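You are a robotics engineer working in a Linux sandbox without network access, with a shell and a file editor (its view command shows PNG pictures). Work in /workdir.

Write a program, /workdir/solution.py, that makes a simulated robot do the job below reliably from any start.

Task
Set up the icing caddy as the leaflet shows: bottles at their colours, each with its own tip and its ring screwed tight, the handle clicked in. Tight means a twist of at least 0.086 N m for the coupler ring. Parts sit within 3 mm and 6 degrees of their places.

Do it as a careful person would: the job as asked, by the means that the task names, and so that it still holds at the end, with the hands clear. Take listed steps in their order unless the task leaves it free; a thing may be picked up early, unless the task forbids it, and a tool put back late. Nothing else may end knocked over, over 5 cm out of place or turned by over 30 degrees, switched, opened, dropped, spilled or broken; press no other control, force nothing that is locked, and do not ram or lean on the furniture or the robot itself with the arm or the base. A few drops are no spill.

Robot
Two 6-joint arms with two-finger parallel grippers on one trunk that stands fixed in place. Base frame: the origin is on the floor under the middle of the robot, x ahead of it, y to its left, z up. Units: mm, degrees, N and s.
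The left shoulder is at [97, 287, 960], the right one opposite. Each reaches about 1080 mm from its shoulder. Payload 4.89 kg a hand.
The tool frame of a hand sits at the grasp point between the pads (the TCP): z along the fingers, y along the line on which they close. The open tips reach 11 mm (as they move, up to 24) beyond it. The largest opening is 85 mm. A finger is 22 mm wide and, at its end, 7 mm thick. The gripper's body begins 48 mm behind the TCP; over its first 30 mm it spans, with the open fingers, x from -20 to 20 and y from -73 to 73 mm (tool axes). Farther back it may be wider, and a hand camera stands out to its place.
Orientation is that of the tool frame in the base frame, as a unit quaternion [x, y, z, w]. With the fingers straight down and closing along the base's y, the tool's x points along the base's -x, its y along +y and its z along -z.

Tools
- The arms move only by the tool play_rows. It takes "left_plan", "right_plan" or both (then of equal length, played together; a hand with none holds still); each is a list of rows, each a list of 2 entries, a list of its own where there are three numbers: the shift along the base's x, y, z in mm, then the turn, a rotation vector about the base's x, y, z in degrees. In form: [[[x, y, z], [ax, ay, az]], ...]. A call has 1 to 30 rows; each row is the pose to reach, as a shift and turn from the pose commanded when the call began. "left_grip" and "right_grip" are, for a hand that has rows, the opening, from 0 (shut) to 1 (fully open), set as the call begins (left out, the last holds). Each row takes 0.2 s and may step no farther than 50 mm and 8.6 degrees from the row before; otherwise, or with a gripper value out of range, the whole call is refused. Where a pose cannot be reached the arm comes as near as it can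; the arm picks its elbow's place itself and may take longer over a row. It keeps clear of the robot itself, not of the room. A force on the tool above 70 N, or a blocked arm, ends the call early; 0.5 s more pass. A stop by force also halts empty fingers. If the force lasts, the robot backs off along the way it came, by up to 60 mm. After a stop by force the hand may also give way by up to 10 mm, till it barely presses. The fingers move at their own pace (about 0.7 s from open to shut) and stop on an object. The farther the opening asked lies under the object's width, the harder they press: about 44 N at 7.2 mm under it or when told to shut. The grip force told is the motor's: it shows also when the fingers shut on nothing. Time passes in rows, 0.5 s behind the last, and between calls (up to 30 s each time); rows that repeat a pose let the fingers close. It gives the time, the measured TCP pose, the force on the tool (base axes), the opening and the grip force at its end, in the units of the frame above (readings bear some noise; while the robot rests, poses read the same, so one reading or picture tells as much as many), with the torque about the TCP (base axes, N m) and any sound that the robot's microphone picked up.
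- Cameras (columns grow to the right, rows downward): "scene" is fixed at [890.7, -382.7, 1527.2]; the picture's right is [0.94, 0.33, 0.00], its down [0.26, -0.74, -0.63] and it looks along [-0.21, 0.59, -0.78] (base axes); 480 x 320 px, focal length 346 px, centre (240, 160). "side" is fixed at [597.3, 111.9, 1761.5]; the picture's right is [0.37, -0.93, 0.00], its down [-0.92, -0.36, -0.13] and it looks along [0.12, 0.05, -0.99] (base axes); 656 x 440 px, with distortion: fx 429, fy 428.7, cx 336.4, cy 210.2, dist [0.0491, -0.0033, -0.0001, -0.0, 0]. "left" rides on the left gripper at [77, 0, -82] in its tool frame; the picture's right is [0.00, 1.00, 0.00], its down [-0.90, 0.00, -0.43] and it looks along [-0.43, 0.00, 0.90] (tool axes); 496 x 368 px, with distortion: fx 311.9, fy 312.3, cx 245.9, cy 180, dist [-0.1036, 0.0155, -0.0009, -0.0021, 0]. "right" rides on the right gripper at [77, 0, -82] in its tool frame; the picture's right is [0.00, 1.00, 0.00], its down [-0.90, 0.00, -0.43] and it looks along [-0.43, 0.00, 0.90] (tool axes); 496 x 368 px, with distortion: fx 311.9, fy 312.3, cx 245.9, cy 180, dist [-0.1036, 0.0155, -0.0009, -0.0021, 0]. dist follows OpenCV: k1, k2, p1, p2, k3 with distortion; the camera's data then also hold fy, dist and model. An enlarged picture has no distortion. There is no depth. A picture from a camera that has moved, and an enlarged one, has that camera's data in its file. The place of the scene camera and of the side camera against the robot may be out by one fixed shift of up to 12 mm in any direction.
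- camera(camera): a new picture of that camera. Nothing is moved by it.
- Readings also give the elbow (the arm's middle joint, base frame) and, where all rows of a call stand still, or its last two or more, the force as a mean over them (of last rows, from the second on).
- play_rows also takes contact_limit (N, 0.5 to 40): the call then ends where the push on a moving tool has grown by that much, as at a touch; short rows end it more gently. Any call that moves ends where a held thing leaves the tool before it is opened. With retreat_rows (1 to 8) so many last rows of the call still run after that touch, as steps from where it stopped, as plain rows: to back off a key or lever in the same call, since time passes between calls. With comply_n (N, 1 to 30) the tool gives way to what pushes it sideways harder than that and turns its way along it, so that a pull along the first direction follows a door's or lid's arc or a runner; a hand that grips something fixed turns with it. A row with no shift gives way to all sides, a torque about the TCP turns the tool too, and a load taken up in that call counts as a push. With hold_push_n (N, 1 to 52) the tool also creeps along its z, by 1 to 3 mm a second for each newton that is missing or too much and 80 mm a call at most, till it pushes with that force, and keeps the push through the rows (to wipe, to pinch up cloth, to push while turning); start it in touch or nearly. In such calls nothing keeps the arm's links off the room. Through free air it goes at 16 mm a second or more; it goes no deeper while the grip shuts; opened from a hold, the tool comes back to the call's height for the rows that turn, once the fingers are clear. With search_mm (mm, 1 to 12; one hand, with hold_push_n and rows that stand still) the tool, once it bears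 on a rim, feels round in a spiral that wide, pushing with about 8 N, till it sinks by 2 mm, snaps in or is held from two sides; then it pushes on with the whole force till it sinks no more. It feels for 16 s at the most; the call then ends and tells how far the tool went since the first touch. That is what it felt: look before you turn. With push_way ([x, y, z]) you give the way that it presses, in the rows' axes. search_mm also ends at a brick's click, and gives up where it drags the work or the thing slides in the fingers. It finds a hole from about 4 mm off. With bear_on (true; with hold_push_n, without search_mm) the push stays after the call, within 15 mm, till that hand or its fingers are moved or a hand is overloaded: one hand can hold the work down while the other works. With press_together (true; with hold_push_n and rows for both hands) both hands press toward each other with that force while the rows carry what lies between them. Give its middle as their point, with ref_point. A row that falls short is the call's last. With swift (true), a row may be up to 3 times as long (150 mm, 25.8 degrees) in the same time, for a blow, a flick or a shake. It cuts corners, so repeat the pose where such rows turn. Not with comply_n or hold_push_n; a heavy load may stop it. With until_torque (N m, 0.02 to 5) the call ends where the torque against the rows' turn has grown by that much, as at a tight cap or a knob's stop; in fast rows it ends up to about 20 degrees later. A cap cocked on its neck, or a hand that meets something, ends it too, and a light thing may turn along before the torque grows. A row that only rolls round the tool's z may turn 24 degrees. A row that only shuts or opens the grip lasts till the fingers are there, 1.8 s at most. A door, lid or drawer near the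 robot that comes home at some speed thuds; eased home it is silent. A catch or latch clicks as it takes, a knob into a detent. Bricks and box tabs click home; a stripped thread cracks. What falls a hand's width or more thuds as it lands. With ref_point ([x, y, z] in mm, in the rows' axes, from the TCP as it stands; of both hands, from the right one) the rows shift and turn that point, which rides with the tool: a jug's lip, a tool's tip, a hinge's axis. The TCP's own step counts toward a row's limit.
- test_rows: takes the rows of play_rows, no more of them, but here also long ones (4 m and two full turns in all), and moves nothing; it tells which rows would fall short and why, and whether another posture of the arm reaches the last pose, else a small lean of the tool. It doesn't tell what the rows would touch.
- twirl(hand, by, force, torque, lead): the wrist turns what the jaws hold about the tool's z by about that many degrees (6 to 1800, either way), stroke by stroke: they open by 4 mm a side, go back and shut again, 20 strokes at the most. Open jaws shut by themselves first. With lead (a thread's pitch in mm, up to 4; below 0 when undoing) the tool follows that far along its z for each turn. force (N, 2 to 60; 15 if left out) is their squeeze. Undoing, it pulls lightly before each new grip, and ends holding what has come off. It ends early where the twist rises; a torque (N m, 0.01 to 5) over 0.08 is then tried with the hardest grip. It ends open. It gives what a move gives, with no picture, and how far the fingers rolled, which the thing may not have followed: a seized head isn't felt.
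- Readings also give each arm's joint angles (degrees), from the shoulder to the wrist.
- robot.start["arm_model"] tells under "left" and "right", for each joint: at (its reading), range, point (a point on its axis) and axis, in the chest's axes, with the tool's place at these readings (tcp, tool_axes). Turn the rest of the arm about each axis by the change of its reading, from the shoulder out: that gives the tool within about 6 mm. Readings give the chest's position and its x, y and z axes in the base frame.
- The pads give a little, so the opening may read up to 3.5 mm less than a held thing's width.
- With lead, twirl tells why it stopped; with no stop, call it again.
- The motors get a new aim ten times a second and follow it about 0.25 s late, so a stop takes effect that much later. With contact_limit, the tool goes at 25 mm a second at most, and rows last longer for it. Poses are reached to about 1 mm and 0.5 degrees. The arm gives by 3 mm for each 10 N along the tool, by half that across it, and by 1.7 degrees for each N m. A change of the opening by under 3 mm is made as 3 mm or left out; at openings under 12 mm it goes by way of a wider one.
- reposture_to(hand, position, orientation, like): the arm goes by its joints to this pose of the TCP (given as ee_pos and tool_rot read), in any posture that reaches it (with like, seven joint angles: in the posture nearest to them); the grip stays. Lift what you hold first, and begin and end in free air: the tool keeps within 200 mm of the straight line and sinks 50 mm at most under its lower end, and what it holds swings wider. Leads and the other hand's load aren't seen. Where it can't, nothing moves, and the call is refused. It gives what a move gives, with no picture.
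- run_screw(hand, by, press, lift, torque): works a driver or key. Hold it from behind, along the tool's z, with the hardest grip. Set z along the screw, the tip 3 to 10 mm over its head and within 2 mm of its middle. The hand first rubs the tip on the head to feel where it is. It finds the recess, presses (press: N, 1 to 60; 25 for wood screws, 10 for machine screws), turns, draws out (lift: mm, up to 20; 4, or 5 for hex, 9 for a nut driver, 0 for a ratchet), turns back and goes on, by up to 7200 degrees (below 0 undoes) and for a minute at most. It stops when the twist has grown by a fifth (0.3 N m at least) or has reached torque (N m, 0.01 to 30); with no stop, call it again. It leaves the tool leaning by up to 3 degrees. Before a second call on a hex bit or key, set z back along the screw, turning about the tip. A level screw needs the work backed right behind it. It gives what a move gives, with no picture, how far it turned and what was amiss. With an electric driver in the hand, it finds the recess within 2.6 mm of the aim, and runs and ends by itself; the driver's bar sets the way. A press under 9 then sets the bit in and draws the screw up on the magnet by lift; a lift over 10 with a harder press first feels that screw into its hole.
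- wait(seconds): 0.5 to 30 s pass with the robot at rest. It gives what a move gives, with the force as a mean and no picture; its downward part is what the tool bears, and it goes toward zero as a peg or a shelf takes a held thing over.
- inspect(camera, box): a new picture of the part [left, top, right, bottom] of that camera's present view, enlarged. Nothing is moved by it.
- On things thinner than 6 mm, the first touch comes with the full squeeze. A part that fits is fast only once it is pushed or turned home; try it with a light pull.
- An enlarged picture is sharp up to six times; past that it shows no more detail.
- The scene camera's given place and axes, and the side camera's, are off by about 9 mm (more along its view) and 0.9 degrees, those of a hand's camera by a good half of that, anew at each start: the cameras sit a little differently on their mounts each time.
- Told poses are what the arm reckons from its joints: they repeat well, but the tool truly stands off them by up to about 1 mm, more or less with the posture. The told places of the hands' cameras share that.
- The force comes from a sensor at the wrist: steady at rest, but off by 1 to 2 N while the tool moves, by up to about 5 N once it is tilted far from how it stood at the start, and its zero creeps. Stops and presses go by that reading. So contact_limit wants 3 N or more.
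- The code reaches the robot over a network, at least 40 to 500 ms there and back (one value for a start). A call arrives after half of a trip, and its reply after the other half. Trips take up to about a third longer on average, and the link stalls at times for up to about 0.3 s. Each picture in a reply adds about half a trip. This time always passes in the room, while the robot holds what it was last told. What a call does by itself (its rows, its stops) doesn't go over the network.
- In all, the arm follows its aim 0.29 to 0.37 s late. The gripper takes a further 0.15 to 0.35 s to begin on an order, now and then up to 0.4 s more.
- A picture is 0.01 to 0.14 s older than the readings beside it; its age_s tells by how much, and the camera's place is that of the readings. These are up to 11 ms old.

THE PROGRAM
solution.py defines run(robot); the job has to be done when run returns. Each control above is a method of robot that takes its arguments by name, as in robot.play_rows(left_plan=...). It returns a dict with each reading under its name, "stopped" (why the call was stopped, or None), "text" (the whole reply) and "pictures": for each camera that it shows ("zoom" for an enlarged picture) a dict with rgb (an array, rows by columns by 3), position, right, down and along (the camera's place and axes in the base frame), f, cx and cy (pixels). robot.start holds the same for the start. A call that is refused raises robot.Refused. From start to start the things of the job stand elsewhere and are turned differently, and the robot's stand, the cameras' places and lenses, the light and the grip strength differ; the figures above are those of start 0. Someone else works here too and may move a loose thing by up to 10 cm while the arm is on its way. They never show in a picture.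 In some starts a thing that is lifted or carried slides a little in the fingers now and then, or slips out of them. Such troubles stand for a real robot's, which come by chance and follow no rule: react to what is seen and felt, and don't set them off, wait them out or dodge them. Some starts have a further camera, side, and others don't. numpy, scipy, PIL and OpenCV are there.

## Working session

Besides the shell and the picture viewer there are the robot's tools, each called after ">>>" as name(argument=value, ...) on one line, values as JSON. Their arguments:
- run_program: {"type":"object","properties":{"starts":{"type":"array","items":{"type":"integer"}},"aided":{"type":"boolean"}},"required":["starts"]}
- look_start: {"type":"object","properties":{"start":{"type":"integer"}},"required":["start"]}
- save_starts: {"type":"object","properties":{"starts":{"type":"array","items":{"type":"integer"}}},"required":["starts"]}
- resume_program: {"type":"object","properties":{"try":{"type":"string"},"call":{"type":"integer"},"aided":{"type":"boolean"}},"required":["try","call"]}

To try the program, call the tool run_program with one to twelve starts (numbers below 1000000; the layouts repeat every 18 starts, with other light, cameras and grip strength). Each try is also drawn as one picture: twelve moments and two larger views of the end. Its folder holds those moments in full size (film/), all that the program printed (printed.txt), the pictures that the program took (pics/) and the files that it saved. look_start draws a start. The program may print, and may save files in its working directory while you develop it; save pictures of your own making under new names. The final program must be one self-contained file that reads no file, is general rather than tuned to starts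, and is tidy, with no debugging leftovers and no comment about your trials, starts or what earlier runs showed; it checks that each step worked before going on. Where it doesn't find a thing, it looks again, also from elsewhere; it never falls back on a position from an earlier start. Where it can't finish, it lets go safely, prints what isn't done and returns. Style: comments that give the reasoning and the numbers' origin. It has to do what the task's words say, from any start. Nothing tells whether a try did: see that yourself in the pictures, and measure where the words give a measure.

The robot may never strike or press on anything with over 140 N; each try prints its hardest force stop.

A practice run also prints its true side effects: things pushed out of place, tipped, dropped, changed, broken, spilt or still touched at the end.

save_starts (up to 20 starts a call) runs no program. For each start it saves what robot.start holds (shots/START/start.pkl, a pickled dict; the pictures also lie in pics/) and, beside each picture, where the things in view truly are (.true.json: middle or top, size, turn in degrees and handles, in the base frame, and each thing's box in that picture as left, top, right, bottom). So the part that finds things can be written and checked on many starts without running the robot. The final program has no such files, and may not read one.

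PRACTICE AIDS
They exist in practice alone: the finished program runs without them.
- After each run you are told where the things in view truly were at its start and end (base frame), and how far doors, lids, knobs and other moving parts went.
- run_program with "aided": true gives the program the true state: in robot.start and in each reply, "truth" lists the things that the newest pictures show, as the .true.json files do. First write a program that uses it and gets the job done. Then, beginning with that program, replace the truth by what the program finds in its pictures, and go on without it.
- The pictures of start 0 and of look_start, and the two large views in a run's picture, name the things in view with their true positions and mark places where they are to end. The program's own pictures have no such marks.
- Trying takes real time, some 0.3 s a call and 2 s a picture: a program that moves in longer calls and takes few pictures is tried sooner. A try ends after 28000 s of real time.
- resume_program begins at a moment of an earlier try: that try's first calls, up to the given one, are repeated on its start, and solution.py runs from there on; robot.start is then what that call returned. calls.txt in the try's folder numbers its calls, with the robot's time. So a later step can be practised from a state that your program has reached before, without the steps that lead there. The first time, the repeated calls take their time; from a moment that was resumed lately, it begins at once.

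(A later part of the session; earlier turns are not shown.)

```bash
cd /workdir && cat src/p6_bench.py
```

```text
# ---------------------------------------------------------------------------------------------
# Looking over the bench
# ---------------------------------------------------------------------------------------------

SEARCH_AREA = (550, -420), (1250, 700)  # what the arms can work on, ahead of the trunk
# Overlapping wide views of that area (x, y, z, yaw, lean), from above the hands' starting height.
STATIONS = [(700, 330, 1080, 10, 0), (850, 340, 1050, 65, 5), (820, 300, 1040, 5, 5),
            (800, 130, 1040, -10, 5), (760, -30, 1030, -20, 10), (660, -30, 1070, -10, 0),
            (680, 160, 1080, 0, 0)]
# Views from the right hand that differ enough for the room to blur away behind its fingers.
RIGHT_STATIONS = [(650, -100, 1060, 0, 0), (720, -100, 1060, 25, 0), (790, -100, 1060, 10, 0),
                  (700, -100, 1060, 50, 0), (640, -100, 1060, 35, 0)]
COLOURS = ("blue", "pink", "green")  # the outer pockets first, while there is room between them
# The leaflet's steps in order. Each names its parts, what they go on and where on that.
STEPS = [{f"{colour} bottle": ("caddy", shift(POCKET_X[colour], 0, POCKET_FLOOR)) for colour in COLOURS},
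         {f"{TIP_OF[colour]} tip": (f"{colour} bottle", shift(0, 0, NECK_TOP)) for colour in COLOURS},
         {f"{colour} ring": (f"{colour} bottle", shift(0, 0, RING_STARTS)) for colour in COLOURS},
         {"handle": ("caddy", shift(0, 0, CADDY_TOP - LEG_DEPTH))}]
SEATS = {name: seat for step in STEPS for name, seat in step.items()}
FURNISHINGS = ("caddy", "leaflet", "rest", "rack")
BOTTLE_NAMES, RING_NAMES = ([f"{colour} {part}" for colour in POCKET_X] for part in ("bottle", "ring"))
TIP_NAMES = ["black tip", "gold tip", "silver tip"]
# A model that lies on the real thing scores 0.35 to 0.8. At the best wrong place of a whole search
# it scores up to 0.27, and at one given place that is empty about 0.
FOUND, FOUND_ANY_WAY, PRESENT = 0.3, 0.35, 0.2


class Bench(Room):
    """The room as the hands' cameras show it."""

    def __init__(self, left, right):
        super().__init__()
        self.left, self.right = left, right
        self.fitted = set()  # the parts that sit in the caddy and move with it
        self.surveys = 0
        self.ground = None   # corners of an area that is known to be bench

    def rise(self, arm):
        """Straight up to about the hands' starting height, where nothing on the bench is in the way.

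        A wrist that is between the shelf's boards has to come out sideways first.
        """
        (clear,) = self.tucked_in(arm, [arm.pose])
        if clear[1, 3] < arm.pose[1, 3] - 3:
            arm.go([clear], step=20)
        height = max(1030 - arm.pose[2, 3], 0)
        if height:
            arm.go(list(self.tucked_in(arm, between(arm.pose, shift(0, 0, height) @ arm.pose, 30))))

    def park(self, arm):
        if np.linalg.norm((PARKED[arm.side] - arm.pose)[:3, 3]) > 10:
            self.fly(arm, PARKED[arm.side])

    def fly(self, arm, goal):
        """An empty hand's move above everything, for when the bench isn't known."""
        self.rise(arm)
        arm.go(thinned(self.tucked_in(arm, between(arm.pose, goal, 15, safe_twist(arm, goal)))), OPEN)

    def wide_views(self, arm, tools):
        views = []
        for tool in tools:
            self.fly(arm, tool)
            views.append(arm.picture())
        return views

    def calibrate(self, views):
        """Bare bench fills most of the pictures' upper half, so that half's median is its grey."""
        eye = views[0].eye
        eye.grey = np.median(np.vstack([view.rgb[20:200, 60:-60].reshape(-1, 3) for view in views]), 0)
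        if calibrate_on_fingers(views) < 0.4:
            eye.mount, eye.calibrated = NOMINAL_MOUNT, False
            raise Setback("a hand's camera doesn't show its fingers clearly")

    def calibrate_right(self):
        """The right hand only sets parts down on the bench, and for that its fingers are gauge enough."""
        self.park(self.left)
        self.calibrate(self.wide_views(self.right, [shift(spot[:3]) @ looking(*spot[3:])
                                                    for spot in RIGHT_STATIONS]))

    def find_caddy(self, overview):
        """The first time, the bench's height is taken from where the views agree on the caddy."""
        (kind,), level = kinds("caddy"), self.level
        if level is None:
            level = max(range(660, 841, 12), key=lambda z: max(
                [score for score, _ in overview.candidates(kind, z)], default=0))
        found = find(kind, overview.views, overview, level, [], True)
        if not found or found[0][0] < 0.12:
            raise Setback("the caddy isn't in sight")
        return fit(found[0][1], overview.views, SWIVEL + RISE, reach=8)

    def survey(self):
        """Finds everything anew; each survey looks from somewhat other places than the last."""
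        arm, angle = self.left, 2.4 * self.surveys  # the golden angle never repeats
        aside = min(self.surveys, 1) * np.array([25 * np.cos(angle) - 15, 40 * np.sin(angle) - 20, 0])
        self.surveys += 1
        self.park(self.right)
        views = self.wide_views(arm, [shift(aside + spot[:3]) @ looking(*spot[3:]) for spot in STATIONS])
        if not arm.eye.calibrated:
            self.calibrate(views)
        caddy = self.find_caddy(Overview(views, *SEARCH_AREA))
        views += self.wide_views(arm, [aimed_at(caddy.middle, yaw, 0, 370) for yaw in (-75, 75)])
        if self.level is None:
            caddy = calibrate_on_thing(caddy, views, views)
        self.things = {name: thing for name, thing in self.things.items()
                       if name in self.fitted or name in FURNISHINGS}
        self.move_caddy(caddy)
        if match(caddy, views, self.others("caddy")) < FOUND:
            raise Setback("the caddy isn't clearly seen")
        if self.level is None:
            self.level = caddy.pose[2, 3]
        overview = Overview(views, *SEARCH_AREA)
        for name in FURNISHINGS[1:]:
            self.find_furnishing(*kinds(name), overview)
        for name in SEATS:
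            if name in self.fitted:
                self.check_fitted(name, views)
            elif self.clutter and name != "handle" and SEATS[name][0] in self.fitted | {"caddy"}:
                self.check_seat(name, views)
        self.find_parts(overview)

    def move_caddy(self, caddy):
        """The caddy stands loose; what sits in it goes along."""
        for name in self.fitted:
            self.things[name] = self.things[name].at(
                caddy.pose @ inverse(self.things["caddy"].pose) @ self.things[name].pose)
        self.things["caddy"] = caddy

    def unoccupied(self, overview, *names):
        """The cells that no known thing, but for the named ones, stands on."""
        points = overview.points(self.level + 6)
        return np.all([thing.distance(points, 10) > (-1 if thing.shape is RACK else 5)
                       for thing in self.others(*names)], 0)

    def find_furnishing(self, kind, overview):
        """One that was seen before is sought near there, and taken to be there if it is hidden."""
        allowed = self.unoccupied(overview, kind.name)
        if kind.name in self.things:  # someone may have moved it by up to 100 mm
            allowed &= np.linalg.norm(overview.cells - self.things[kind.name].pose[:2, 3], axis=-1) < 130
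        found = find(kind, overview.views, overview, self.level, self.others(kind.name), allowed)
        if found and found[0][0] > FOUND:
            self.things[kind.name] = found[0][1]
        elif kind.name not in self.things:
            raise Setback(f"the {kind.name} isn't in sight")

    def check_fitted(self, name, views):
        """A part that isn't seen in its place, even from near by, is sought like a loose one."""
        thing, others = self.things[name], self.others(name)
        if match(thing, views, others) < FOUND:
            views = self.close_views(self.left, thing, 3)
            thing = fit(thing, views, SLIDE + RISE, others)
            if match(thing, views, others) > PRESENT:
                self.things[name] = thing
            else:
                self.fitted.remove(name)
                del self.things[name]

    def seat_of(self, name):
        base, seat = SEATS[name]
        return self.things[base].pose @ seat

    def check_seat(self, name, views):
        """A part that slipped may have dropped into its place, or askew onto it."""
        seated = Thing(name, kinds(name)[0].shape, self.seat_of(name))
        if match(seated, views, self.others()) > 0.18 and self.look_for(name, seated.middle):
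            thing = self.things[name]
            if np.linalg.norm(thing.middle - seated.middle) < 3.5 and thing.tilt < 6:
                self.things[name] = seated.at(shift(thing.middle - seated.middle) @ seated.pose)
                self.fitted.add(name)

    def missing(self, names):
        return [name for name in names if name not in self.things]

    def find_parts(self, overview):
        """Large things first, since they hide the small ones and explain away their own edges."""
        views, small = overview.views, self.missing(RING_NAMES + TIP_NAMES)
        for name in self.missing(BOTTLE_NAMES + RING_NAMES):
            allowed = self.unoccupied(overview)
            found = find(kinds(name)[0], views, overview, self.level, self.others(), allowed)
            if found and found[0][0] > FOUND:
                self.things[name] = found[0][1]
        if "handle" not in self.fitted:
            self.find_handle(views)
        if self.ground is None:
            self.ground = np.vstack([carry(thing.pose, thing.shape.bounds)[:, :2]
                                     for thing in self.others("leaflet")])
            # The handle's rest stands at the bench's left end; beyond that, a shelf is in the way.
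            self.wall = self.things["rest"].middle[1] + 95
        self.map_clutter(overview)
        for name in self.missing(BOTTLE_NAMES):
            self.find_stray(name, overview)
            self.map_clutter(overview)
        doubtful = {name: self.find_small(name, overview) for name in small}
        for name in self.missing(small):
            self.find_stray(name, overview)
        for name in self.missing(small):  # a tip that mirrors the bench shows only part of its outline
            self.things.update({name: thing for score, thing in doubtful[name][:1]
                                if score > PRESENT and not taken(thing, self.others())})

    def map_clutter(self, overview):
        """A leaflet is half its height at its middle, so from there on the clutter may be tall."""
        self.clutter = Clutter(overview.without(self.others()), self.level, self.things["leaflet"].middle[0])

    def find_handle(self, views):
        """The handle stands in the two holes of its rest."""
        handle = Thing("handle", HANDLE, self.things["rest"].pose @ shift(0, 0, REST_FLOOR))
        handle = fit(handle, views, SWIVEL, self.others())
        if match(handle, views, self.others()) > FOUND:
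            self.things["handle"] = handle

    def beyond_ground(self, overview):
        """For each cell, how far it lies outside the area that is known to be bench."""
        inside = np.zeros(overview.cells.shape[:2], np.uint8)
        corners = ((self.ground - overview.low) / overview.CELL).astype(np.int32)
        cv2.fillConvexPoly(inside, cv2.convexHull(corners[:, ::-1].copy()), 1)
        return -depth_inside(inside > 0)

    def open_ground(self, overview, shape):
        """The cells where a part may have come to rest. A bottle not yet found passes for clutter."""
        return ((self.beyond_ground(overview) < 200) & (overview.cells[..., 1] < self.wall)
                & ((self.clutter.inside < -12) | (shape is BOTTLE)))

    def find_small(self, name, overview):
        """A ring or tip is too small in the wide views to be sure of, so likely ones get a closer look.

        Returns the fits that weren't good enough to go by, best first.
        """
        self.things.pop(name, None)
        others, views, doubtful = self.others(), overview.views, []
        overview = overview.without(others)
        allowed = self.unoccupied(overview) & self.open_ground(overview, kinds(name)[0].shape)
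        found = [entry for kind in kinds(name)
                 for entry in find(kind, views, overview, self.level, others, allowed, count=4)]
        for _, thing in apart(found)[:5]:
            self.things[name] = thing
            close = self.close_views(self.left, thing, 2, margin=22)
            del self.things[name]
            base = np.r_[thing.middle[:2], self.level]
            levels = (0, RACK_TOP) if self.things["rack"].distance(base[None])[0] < 12 else (0,)
            fits = []
            for kind in kinds(name):
                poses = [shift(base + level * Z) @ stance for level in levels for stance in kind.stances]
                edges, thing = settle(kind, poses, close, others, span=14, tries=6)
                fits.append((edges * np.sqrt(colour_agreement(kind.skin, thing, close, others)), thing))
            score, thing = best_first(fits)[0]
            if not mistaken(thing, close, others, self.fitted):
                if score > FOUND:
                    self.things[name] = thing
                    break
                doubtful.append((score, thing))
        return best_first(doubtful)

    def stray_places(self, name, overview):
        """Places on or beside other things where the part's colour and unexplained edges show."""
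        shape, others, colour = kinds(name)[0].shape, self.others(), name.split()[0]
        large = [thing for thing in others if thing.shape in (CADDY, RACK, REST, BOTTLE, HANDLE)]
        openings = Thing("openings", CADDY_OPENINGS, self.things["caddy"].pose)
        overview = overview.without([thing for thing in others if thing not in large], large + [openings])
        colours, width = {BOTTLE: ([colour], 54), RING: (["white", "busy"], 20)}.get(
            shape, ([colour, "busy"], 20))
        heights = self.level + np.arange(8, 125, 8)  # up to the top of a bottle in the caddy
        points = np.stack([overview.points(z) for z in heights], 2)
        gap = np.min([thing.distance(points) for thing in others], 0)
        score = (overview.blobs(colours, width, heights) * self.open_ground(overview, shape)[..., None]
                 * (gap > 3) * (gap < shape.box.half.max() + 8))
        peaks = (score == ndimage.maximum_filter(score, (9, 9, 7))) & (score > 0.1)
        return list(points[peaks][np.argsort(-score[peaks])])

    def find_stray(self, name, overview):
        """A part that isn't on the bare bench may lie on, against or behind something else."""
        kind, family = kinds(name)[0], next(step for step in STEPS if name in step)
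        caddy = self.things["caddy"]
        over_caddy = caddy.distance(overview.points(self.level + 20)) < 15
        found = find(kind, overview.views, overview, self.level + CADDY_TOP, self.others(), over_caddy)
        on_caddy = [thing.middle for score, thing in found if score > FOUND]
        seats = [carry(self.seat_of(other), kind.shape.box.centre) for other in family
                 if other not in self.fitted and SEATS[other][0] in self.fitted]
        places = self.stray_places(name, overview)
        # Behind the caddy and at its ends, a strip 40 mm wide is hidden in most of the wide views.
        behind = [point for point in carry(caddy.pose, outline(154, 66, 12, pitch=33))
                  if point[0] > caddy.middle[0] - 20]
        for point in on_caddy + places[:2] + seats + places[2:6] + behind:
            if self.look_for(name, point):
                return

    def look_for(self, name, point):
        """Whether three close views show the part near the point, in whatever pose."""
        kind, others = kinds(name)[0], self.others()
        self.things[name] = Thing(name, kind.shape, shift(point - kind.shape.box.centre))
        views = self.close_views(self.left, self.things[name], 3, margin=26)
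        fits = best_first(tumble(kind, point, views, others))
        del self.things[name]
        if fits and fits[0][0] > FOUND_ANY_WAY and not mistaken(fits[0][1], views, others, self.fitted):
            self.things[name] = fits[0][1]
        return name in self.things

    def travel(self, arm, goal, opening=None):
        """One arm goes to the goal by a clear route, while the other is parked."""
        self.park(self.right if arm is self.left else self.left)
        arm.go(self.route(arm, goal, arm.opening if opening is None else opening), opening)

    def close_views(self, arm, thing, count, margin=12.0):
        views = []
        for tool in self.viewpoints(arm, thing, count):
            self.travel(arm, tool, OPEN)
            views.append(arm.picture(thing, margin))
        return views

    def hiding(self, arm, name):
        """All that may hide the named thing from the arm's camera."""
        return self.others(name) + ([arm.held] if arm.load else [])

    def in_sight(self, arm, name):
        """Whether the camera has 300 mm of the thing's edges in view, enough to tell its pose."""
        thing, view = self.things[name], View(arm.lens, arm.pose, arm.opening, arm.eye)
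        return len(seen_edges(thing, view, self.hiding(arm, name))[0]) * thing.shape.pitch > 300

    def refit(self, arm, name, ways=SWIVEL):
        """The named thing as an enlarged picture from here shows it, if it is still about there."""
        known, others = self.things[name], self.hiding(arm, name)
        views, offsets = [arm.picture(known)], lattice(*[np.arange(-6, 6.1, 1.5)] * 2, (0,))
        # Highlights and shadows make edges too, so each mm from the known place counts against a fit.
        scores = matches(known, views, others, offsets, slack=0.9) - 0.004 * np.linalg.norm(offsets, axis=1)
        reach = 2 + 0.02 * known.shape.box.half.max()
        fits = [fit(known.at(shift(offset) @ known.pose), views, ways, others, reach)
                for offset in (0 * X, offsets[scores.argmax()])]
        thing = max(fits, key=lambda thing: match(thing, views, others)
                    - 0.01 * np.linalg.norm(thing.middle - known.middle))
        if match(thing, views, others) < PRESENT:
            raise Setback(f"the {name} isn't where it was")
        if name == "caddy":
            self.move_caddy(thing)
        self.things[name] = thing
        return thing

    def free_spots(self, count, near, pull):
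        """Places on the bench with room round them; a mm from `near` counts as `pull` mm less room."""
        overview = Overview([], *SEARCH_AREA)
        points = overview.points(self.level + 10)
        room = np.min([thing.distance(points, 0) for thing in self.others() + [self.clutter]], 0)
        score = np.minimum(room, 90) - pull * np.linalg.norm(overview.cells - near[:2], axis=-1)
        score[(self.beyond_ground(overview) > -10) | (room < 35)] = -np.inf
        spots = []
        while len(spots) < count and np.isfinite(score).any():
            spot = overview.cells[np.unravel_index(score.argmax(), score.shape)]
            spots.append(np.r_[spot, self.level])
            score[np.linalg.norm(overview.cells - spot, axis=-1) < 70] = -np.inf
        return spots
```

```bash
cd /workdir && cat src/p3_find.py; cat dm.py dev.py
```

```text
# ---------------------------------------------------------------------------------------------
# Finding things: a rough search by colour over the whole bench, then a check by their edges
# ---------------------------------------------------------------------------------------------

def headings(pose, step, period=360):
    """The pose turned about the vertical in steps; a symmetric thing repeats after `period`."""
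    return [turn(Z, angle) @ pose for angle in np.arange(0, period, step)]


def outline(half_x, half_y, z, pitch=25):
    return np.vstack([points for points, _ in rectangle(z * Z, half_x * X, half_y * Y, pitch)])


class Kind:
    """A kind of thing: its shape, the poses it rests in, and colours at points on and round it.

    `spots` serve in wide views; `skin` holds the thing's own colours alone, for close ones.
    """

    def __init__(self, name, shape, stances, spots, skin=None):
        self.name, self.shape, self.stances = name, shape, stances
        self.spots, self.skin = spots, skin or spots


def bottle_kind(colour):
    body, neck = lattice((-17, 17), (-17, 17), (8, 32, 56)), [(0, 0, 76), (0, 0, 88)]
    return Kind(colour + " bottle", BOTTLE, headings(np.eye(4), 15, 90) + headings(LYING[BOTTLE], 15),
                [(colour, body), ("colourless", neck)])


def ring_kinds(colour):
    """The rings are all alike; each is named after the bottle that it will go on."""
    flat = [("white", circle(17 * Z, 13, 8)[0]), ("not white", circle(8 * Z, 28, 12)[0])]
    flipped = [("white", circle(0 * Z, 15, 8)[0]), flat[1]]
    on_edge = [("white", lattice((-15, -7), (-7, 7), (3, 14))),
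               ("not white", np.r_[lattice((0,), (-28, 28), (0, 17)), lattice((0,), (-12, 12), (-20, 37))])]
    return [Kind(colour + " ring", RING, stances, spots, spots[:1]) for stances, spots in
            (([np.eye(4)], flat), ([RING_FLIPPED], flipped), (headings(LYING[RING], 15), on_edge))]


def tip_kind(finish):
    """Its skin is sampled all over, so that a highlight along it doesn't decide its colour."""
    shape, inside = TIPS[finish], lattice((-4, 4), (-4, 4), (4, 12, 20))
    skin = np.vstack([circle(z * Z, radius, 3)[0] for z, radius in ((4, 7), (10, 6.5), (16, 6), (22, 4.3))])
    return Kind(finish + " tip", shape, [np.eye(4)] + headings(LYING[shape], 15),
                [("busy", inside), (finish, inside), ("calm", circle(15 * Z, 34, 20)[0])], [(finish, skin)])


KINDS = [
    Kind("caddy", CADDY, headings(np.eye(4), 4),
         [(colour, lattice((x - 12, x, x + 12), (LABEL_Y,), (CADDY_TOP,))) for colour, x in POCKET_X.items()]
         + [("wood", lattice((-122, -100, 100, 122), (-32, 32), (CADDY_TOP,)))]),
    Kind("leaflet", LEAFLET, headings(LEAFLET_STANCE, 3),
         [("white", np.r_[lattice(range(-200, 201, 50), (-143,), (0,)),
                          lattice((-203, 203), (-110, -70), (0,))]),
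          ("not white", lattice(range(-200, 201, 50), (-162,), (8,))),
          ("not white", lattice((-228, 228), (-140, -110), (0,)))]),
    Kind("rest", REST, headings(np.eye(4), 3, 180),
         [("white", outline(128, 18, 33)), ("not white", outline(150, 46, 33))]),
    Kind("rack", RACK, headings(np.eye(4), 5, 180),
         [("white", outline(68, 17, RACK_TOP)), ("not white", outline(84, 33, RACK_TOP))]),
    *map(bottle_kind, POCKET_X),
    *itertools.chain(*map(ring_kinds, POCKET_X)),
    *map(tip_kind, ("black", "gold", "silver"))]


def kinds(name):
    return [kind for kind in KINDS if kind.name == name]


def colour_agreement(spots, thing, views, others):
    """The product, over the spots' colours, of how well the thing's points show them."""
    score = 1.0
    for name, points in spots:
        points, total, count = carry(thing.pose, points), 0.0, 1e-6
        for view in views:
            pixels = view.project(points)
            shown = view.shows(pixels) & ~hidden(points, view.pose[:3, 3], others)
            total, count = total + sample(view.looks(name), pixels[shown]).sum(), count + shown.sum()
        score *= total / count
    return score


class Overview:
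    """Wide views, laid over a level grid: how each cell looks at a given height."""
    CELL = 4.0  # three or four pixels of a wide view, and a fifth of the smallest part's width

    def __init__(self, views, low, high):
        self.views, self.low = views, np.array(low, float)
        self.cells = np.stack(np.meshgrid(*[np.arange(a, b, self.CELL) for a, b in zip(low, high)],
                                          indexing="ij"), -1)
        self.pixels, self.layers = {}, {}

    def without(self, things, edges_of=()):
        other = copy.copy(self)
        other.views, other.layers = [view.without(things, edges_of) for view in self.views], {}
        return other

    def points(self, height):
        return np.dstack([self.cells, np.full(self.cells.shape[:2], height)])

    def layer(self, name, height):
        """How much each cell at that height looks like the named colour, over all views of it."""
        level = int(round(height / self.CELL))
        if level not in self.pixels:
            points = self.points(level * self.CELL)
            self.pixels[level] = [view.project(points).astype("f4") for view in self.views]
        if (name, level) not in self.layers:
            total, count = 0.0, 0.3  # the 0.3 makes several views that agree count for more than one
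            for view, pixels in zip(self.views, self.pixels[level]):
                shown = view.shows(pixels)
                total, count = total + sample(view.looks(name), pixels) * shown, count + shown
            self.layers[name, level] = (total / count).astype("f4")
        return self.layers[name, level]

    def colour_score(self, kind, stance):
        """For each cell, how well the colours agree with the kind resting there in that stance."""
        score = 1.0
        for name, points in kind.spots:
            moved = (np.roll(self.layer(name, z), (-round(x / self.CELL), -round(y / self.CELL)), (0, 1))
                     for x, y, z in carry(stance, points))
            score = score * sum(moved) / len(points)
        return score

    def blobs(self, colours, width, heights):
        """For each cell and height, how well a cube of that width round it shows all the colours."""
        size = (round(width / self.CELL),) * 2 + (round(width / np.diff(heights)[0]),)
        stacks = [np.dstack([self.layer(name, z) for z in heights]) for name in colours]
        return np.prod([ndimage.uniform_filter(stack, size, mode="constant") for stack in stacks], 0)

    def candidates(self, kind, level, allowed=True):
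        """Places where the kind may rest at that level, best first: (colour score, likely poses)."""
        stances = [shift(0, 0, level) @ stance for stance in kind.stances]
        scores = np.array([self.colour_score(kind, stance) for stance in stances])
        best = scores.max(0) * allowed
        peaks = np.argwhere((best == ndimage.maximum_filter(best, 5)) & (best > 0.05))
        return [(best[i, j], [shift(*self.cells[i, j], 0) @ stance for k, stance in enumerate(stances)
                              if k == 0 or scores[k, i, j] > 0.6 * best[i, j]])
                for i, j in sorted(peaks, key=lambda peak: -best[tuple(peak)])]


def best_first(found):
    """Sorts (score, thing) entries."""
    return sorted(found, key=lambda entry: -entry[0])


def nearest_views(views, point, count=5):
    showing = [view for view in views if view.shows(view.project(point))]
    return sorted(showing, key=lambda view: -view.pixels_per_mm(point))[:count]


def buried(thing, others):
    """Whether the thing would stand partly inside another, or below the caddy's foot and so in the bench."""
    points = thing.points
    return any(points[:, 2].min() < other.pose[2, 3] - 4 if other.shape is CADDY
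               else np.mean(other.distance(points, 0) < -2) > 0.1 for other in others)


def taken(thing, others):
    """Whether a known thing of its size is at that place already."""
    return any(np.linalg.norm(thing.middle - other.middle) < 15 for other in others
               if other.shape is thing.shape or {other.shape, thing.shape} <= set(TIPS.values()))


def slid(thing, views, others, span, step, upwards=0):
    """The thing where its edges match best within `span` mm (and `upwards`), and that match."""
    offsets = lattice(*[np.arange(-reach, reach + 0.1, step) for reach in (span, span, upwards)])
    scores = matches(thing, views, others, offsets, slack=0.6 * step)
    return scores.max(), thing.at(shift(offsets[scores.argmax()]) @ thing.pose)


def settle(kind, poses, views, others, span=10, tries=1):
    """The kind's best edge fit near the given resting poses, and its score."""
    things = [Thing(kind.name, kind.shape, pose) for pose in poses]
    size, fits = kind.shape.box.half.max(), [(0.0, things[0])]
    views = nearest_views(views, things[0].middle) if size < 80 else views
    rough = best_first([slid(thing, views, others, span, 2) for thing in things if views])
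    for _, thing in rough[:tries]:
        thing = fit(slid(thing, views, others, 6, 1)[1], views, SWIVEL, others, reach=1.5 + 0.04 * size)
        if not buried(thing, others):
            fits.append((match(thing, views, others), thing))
    return best_first(fits)[0]


def tumble(kind, point, views, others):
    """The kind's best fits, with their scores, near the point and turned any way at all."""
    step, rolls = (6, (0, 22, 45, 68)) if kind.shape is BOTTLE else (4, (0,))
    things = [Thing(kind.name, kind.shape, shift(point) @ turn(Z, yaw) @ turn(Y, tilt) @ turn(Z, roll)
                    @ shift(-kind.shape.box.centre))
              for tilt in range(0, 181, 15) for roll in rolls
              for yaw in np.linspace(0, 360, int(24 * np.sin(np.radians(tilt))) + 1, endpoint=False)]
    rough = best_first([slid(thing, views, others, 4 * step, step, 4 * step) for thing in things])
    fits = [fit(slid(thing, views, others, step, step / 3, step)[1], views, ANY_WAY, others, reach=step)
            for _, thing in rough[:24]]
    fits = [fit(thing, views, ANY_WAY, others, reach=2) for thing in fits]
    return [(close_score(kind, thing, views, others), thing) for thing in fits
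            if not taken(thing, others) and not buried(thing, others)]


def close_score(kind, thing, views, others):
    """From near by, the edges and the thing's own colours are enough, whatever lies round it."""
    return match(thing, views, others) * np.sqrt(colour_agreement(kind.skin, thing, views, others))


def mistaken(thing, views, others, fitted):
    """Whether another tip that isn't fitted yet matches better; silver may mirror black or gold."""
    def score(kind):
        rival = fit(Thing(kind.name, kind.shape, thing.pose), views, ANY_WAY, others, reach=2)
        return close_score(kind, rival, views, others)
    tips = [kind for kind in KINDS if kind.shape in TIPS.values() and kind.name not in fitted]
    return thing.shape in TIPS.values() and max(tips, key=score).name != thing.name


def depth_inside(covered):
    """For each cell of the grid, how many mm it lies inside the covered area; below 0 outside it."""
    if not covered.any():
        return np.full(covered.shape, -400.0)
    cells = ndimage.distance_transform_edt(covered) - ndimage.distance_transform_edt(~covered)
    return cells * Overview.CELL


class Clutter:
    """Light or coloured things of unknown shape on the bench, such as the neighbouring job's.

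    Only their ground plan is known, so they count as rising steeply from their outline, 3 mm for
    each mm, to 135 mm, just over a tape dispenser. Only leaflets are taller (270 mm), and they lean
    away at the bench's back, from x = `back` on.
    """
    name = "clutter"

    def __init__(self, overview, level, back):
        covered = np.pad(overview.layer("clutter", level) > 0.55, 20, "edge")
        covered = ndimage.binary_fill_holes(ndimage.binary_closing(covered, iterations=3))
        covered = ndimage.binary_opening(covered, np.ones((12, 12)))  # drops what is ring-sized
        # Grey pieces of them pass for bench, so bays in the outline count too, up to 140 mm wide.
        self.inside = depth_inside(depth_inside(covered) > -70)[20:-20, 20:-20] - 70
        self.low, self.level, self.back = overview.low, level, back

    def depth(self, points):
        """How far inside the outline the points lie, seen from above."""
        cells = (points[..., :2] - self.low) / Overview.CELL
        return ndimage.map_coordinates(self.inside, np.moveaxis(cells, -1, 0), order=1, mode="nearest")

    def distance(self, points, exact_within=None):
        depth, height = self.depth(points), points[..., 2] - self.level
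        over_top = np.minimum(height - 135, np.maximum(height - 270, self.back - points[..., 0]))
        return np.maximum.reduce([-depth, (height - 15 - 3 * depth) / np.hypot(1, 3), over_top])


def apart(found):
    """The (score, thing) entries, best first, less those at the place of a better one."""
    found = best_first(found)
    return [(score, thing) for k, (score, thing) in enumerate(found)
            if all(np.linalg.norm(thing.middle - better.middle) > 15 for _, better in found[:k])]


def find(kind, views, overview, level, others, allowed, count=1):
    """The likeliest things of that kind, best first, each with a score from edges and colours."""
    seeds = overview.candidates(kind, level, allowed)[:count + 3]
    fits = [settle(kind, poses, views, others, tries=3)
            for colour, poses in seeds if colour > 0.4 * seeds[0][0]]
    for rack in others:
        if rack.shape is RACK and kind.shape in TIPS.values():  # tips may stand anywhere on it
            fits += [settle(kind, [rack.pose @ shift(x, 0, RACK_TOP)], views, others, span=26)
                     for x in (-50, 0, 50)]
    small = [other for other in others if other.shape.box.half.max() < 20]
    return apart([(edges * np.sqrt(colour_agreement(kind.spots, thing, views, others)), thing)
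                  for edges, thing in fits
                  if all(np.linalg.norm(thing.middle - other.middle) > 15 for other in small)])
# dm.py RUN n1 n2 ... : montage of annotated dev pictures -> v/a.png
import sys,glob
from tools_montage import *
run=sorted(glob.glob(f'runs/{sys.argv[1]}*'))[-1]
ns=[]
for a in sys.argv[2:]:
    ns+= list(range(int(a.split('-')[0]),int(a.split('-')[-1])+1))
ims=[cv2.resize(cv2.imread(f'{run}/d{n:03d}.jpg'),(496,368)) for n in ns if glob.glob(f'{run}/d{n:03d}.jpg')]
cv2.imwrite('v/a.png',montage(ims,3 if len(ims)>4 else 2))
import glob,pickle,sys,time
exec(''.join(open(f).read() for f in sorted(glob.glob('/workdir/src/p*.py'))))
from tools_montage import montage
np.set_printoptions(precision=2,suppress=True,linewidth=220)
def mkview(d,eye):
    c=d['cam']; Rc=np.c_[c['right'],c['down'],c['along']]; u,_,vt=np.linalg.svd(Rc)
    tool=frame(u@vt@NOMINAL_MOUNT[:3,:3].T,d['p'])
    v=View(c,tool,d['w'],eye); v.tag=d['tag']; return v
def loadset(s):
    D,T=pickle.load(open(f'/workdir/data/{s}.pkl','rb')); eye=Eye()
    V=[mkview(d,eye) for d in D]
    eye.grey=np.median(np.vstack([v.rgb[20:200,60:-60].reshape(-1,3) for v in V if v.tag=='survey']),0)
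    return V,T,eye
def draw(view,things,scale=1,others=()):
    im=np.clip(view.rgb/view.eye.grey*95,0,255).astype(np.uint8)[:,:,::-1]
    im=cv2.resize(im,None,fx=scale,fy=scale,interpolation=cv2.INTER_CUBIC).copy()
    for t in things:
        p,n=seen_edges(t,view,[o for o in list(things)+list(others) if o is not t])
        for u in view.project(p): cv2.circle(im,tuple(((u+.5)*scale*8-4).astype(int)),6,(0,0,255),-1,cv2.LINE_AA,3)
    m=cv2.resize(view.mask(),None,fx=scale,fy=scale,interpolation=cv2.INTER_NEAREST).astype(np.uint8)
    cv2.drawContours(im,cv2.findContours(m,cv2.RETR_LIST,cv2.CHAIN_APPROX_NONE)[0],-1,(0,255,0),1)
    return im
def calibrated(s):
    import os
    V,T,eye=loadset(s); S=[v for v in V if v.tag=='survey']; A=[v for v in V if v.tag in('survey','calib','calibz')]
    calibrate_on_fingers(S); c=np.array(T['icing caddy']['centre'])
    cad=calibrate_on_thing(Thing('caddy',CADDY,shift(c-[0,0,20])@turn(Z,90)),A,S)
    return V,T,eye,cad
def truth_thing(name,t,off=np.zeros(3)):
    c=np.array(t['centre'])+off; R=turn(Z,t['yaw'])
    if 'tip' in name: sh=TIPS[name.split()[0]]
    elif 'ring' in name: sh=RING
    elif 'icing bottle' in name: sh=BOTTLE
    elif name=='nozzle stand': sh=RACK
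    elif name=='handle rest': sh=REST; R=turn(Z,t['yaw']+90)
    elif name=='caddy handle': sh=HANDLE
    elif name=='icing caddy': sh=CADDY; R=turn(Z,t['yaw']+180)
    else: return None
    if sh in (RING,BOTTLE,HANDLE): c=c+[0,0,.5]
    return Thing(name,sh,shift(c)@R@shift(-sh.box.centre))
def quick(s):
    V,T,eye=loadset(s); m,cp=pickle.load(open('/workdir/data/mounts.pkl','rb'))[s]; eye.mount=m; eye.calibrated=True
    off=cp[:3,3]+[0,0,20]-T['icing caddy']['centre']
    return V,T,eye,Thing('caddy',CADDY,cp),off
ALL=list(range(18,36))+[36,41,43]
TN={'caddy':'icing caddy','rack':'nozzle stand','rest':'handle rest','ring':'coupler ring','handle':'caddy handle'}
def truths(T,name):
    n=TN.get(name) or name.replace(' ',' icing ')
    return [t for k,t in T.items() if k.startswith(n)]
SHAPE_OF=lambda n: HANDLE if n=='handle' else kinds(n)[0].shape
class FakeRobot:
    def __init__(s,k=0): s.start=pickle.load(open(f'/workdir/shots/{k%18}/start.pkl','rb'))
class NoClutter:
    name='clutter'
    def distance(s,p,e=None): return np.full(p.shape[:-1],99.)
def loadrun(run):
    run=sorted(glob.glob(f'/workdir/runs/{run}*'))[-1]; d=pickle.load(open(run+'/dev.pkl','rb')); eyes={}
    for side,(m,g) in d['eyes'].items():
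        e=eyes[side]=Eye(); e.mount,e.grey,e.calibrated=m,g,True
    V=[]
    for v in d['views']:
        v['pic']['rgb']=cv2.imdecode(v['pic']['rgb'],1); w=View(v['pic'],v['tool'],v['opening'],eyes[v['side']])
        w.t=v['t']; w.side_ok=v['side']=='left'; w.things={n:Thing(n,SHAPE_OF(n),p) for n,p in v['things'].items()}; w.truth=v.get('truth')
        w.load=v['load'] and Thing(v['load'][0],SHAPE_OF(v['load'][0]),v['load'][1]); V.append(w)
    job=Job(FakeRobot(int(run.split('start')[1]))); job.left.eye,job.right.eye=eyes['left'],eyes['right']
    b=job.bench; b.level=d['level']; b.things=dict(V[-1].things); b.clutter=NoClutter()
    b.wall=b.things['rest'].middle[1]+95 if 'rest' in b.things else 600
    return V,job
def close_cases(pat='*'):
    for f in sorted(glob.glob(f'/workdir/data/close_{pat}.pkl')):
        L,eyes,level=pickle.load(open(f,'rb'))
        for t,name,vs in L:
            V=[]
            for v in vs:
                e=Eye(); e.mount,e.grey=eyes[v['side']]; e.calibrated=True
                pic=dict(v['pic'],rgb=cv2.imdecode(v['pic']['rgb'],1)); V.append(View(pic,v['tool'],v['opening'],e))
            things={n:Thing(n,SHAPE_OF(n),p) for n,p in vs[0]['things'].items()}; seed=things.pop(name)
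            key='ring' if 'ring' in name else name.replace(' ',' icing ')
            tr=[x for x in vs[-1]['truth'] if key in x['name'] and np.linalg.norm(x['centre']-seed.middle)<25]
            yield f.split('close_')[1][:-4]+f'@{t}',name,seed,V,things,level,(tr[0] if tr else None)
def prep(run,t=1e9):
    """the bench as it was believed at the end of the last survey before t, with clutter"""
    V,job=loadrun(run); b=job.bench
    W=[v for v in V if v.dist is not None and v.load is None and v.opening>80 and v.side_ok and v.t<=t][-9:]
    b.things=dict([v for v in V if v.t<=t][-1].things); b.wall=b.things['rest'].middle[1]+95
    first=[v for v in V if 'handle' in v.things][0].things
    b.ground=np.vstack([carry(x.pose,x.shape.bounds)[:,:2] for n,x in first.items() if n!='leaflet' and 'tip' not in n])
    ov=Overview(W,*SEARCH_AREA); b.clutter=Clutter(ov.without([x for x in b.others() if "tip" not in x.name]),b.level,b.things["leaflet"].middle[0])
    return V,job,b,W,ov
def stray_cases():
    for f in sorted(glob.glob('/workdir/runs/02[1-9]_*/samples.pkl')):
        d=pickle.load(open(f,'rb')); e=Eye(); (e.mount,e.grey),e.calibrated=d['eye'],True
        for k,s in enumerate(d['samples']):
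            V=[View(dict(v['pic'],rgb=cv2.imdecode(v['pic']['rgb'],1)),v['tool'],v['opening'],e) for v in s['views']]
            things={n:Thing(n,SHAPE_OF(n),p) for n,p in s['views'][0]['things'].items()}
            yield f.split('/')[3][4:]+f'#{k}',s,V,things,d
def tipcase(r):
    e=Eye(); e.mount,e.grey=r['eye']; e.calibrated=True
    V=[View(dict(v['pic'],rgb=cv2.imdecode(v['pic']['rgb'],1)),v['tool'],v['opening'],e) for v in r['views']]
    return V,{n:Thing(n,SHAPE_OF(n),p) for n,p in r['things'].items()}
```

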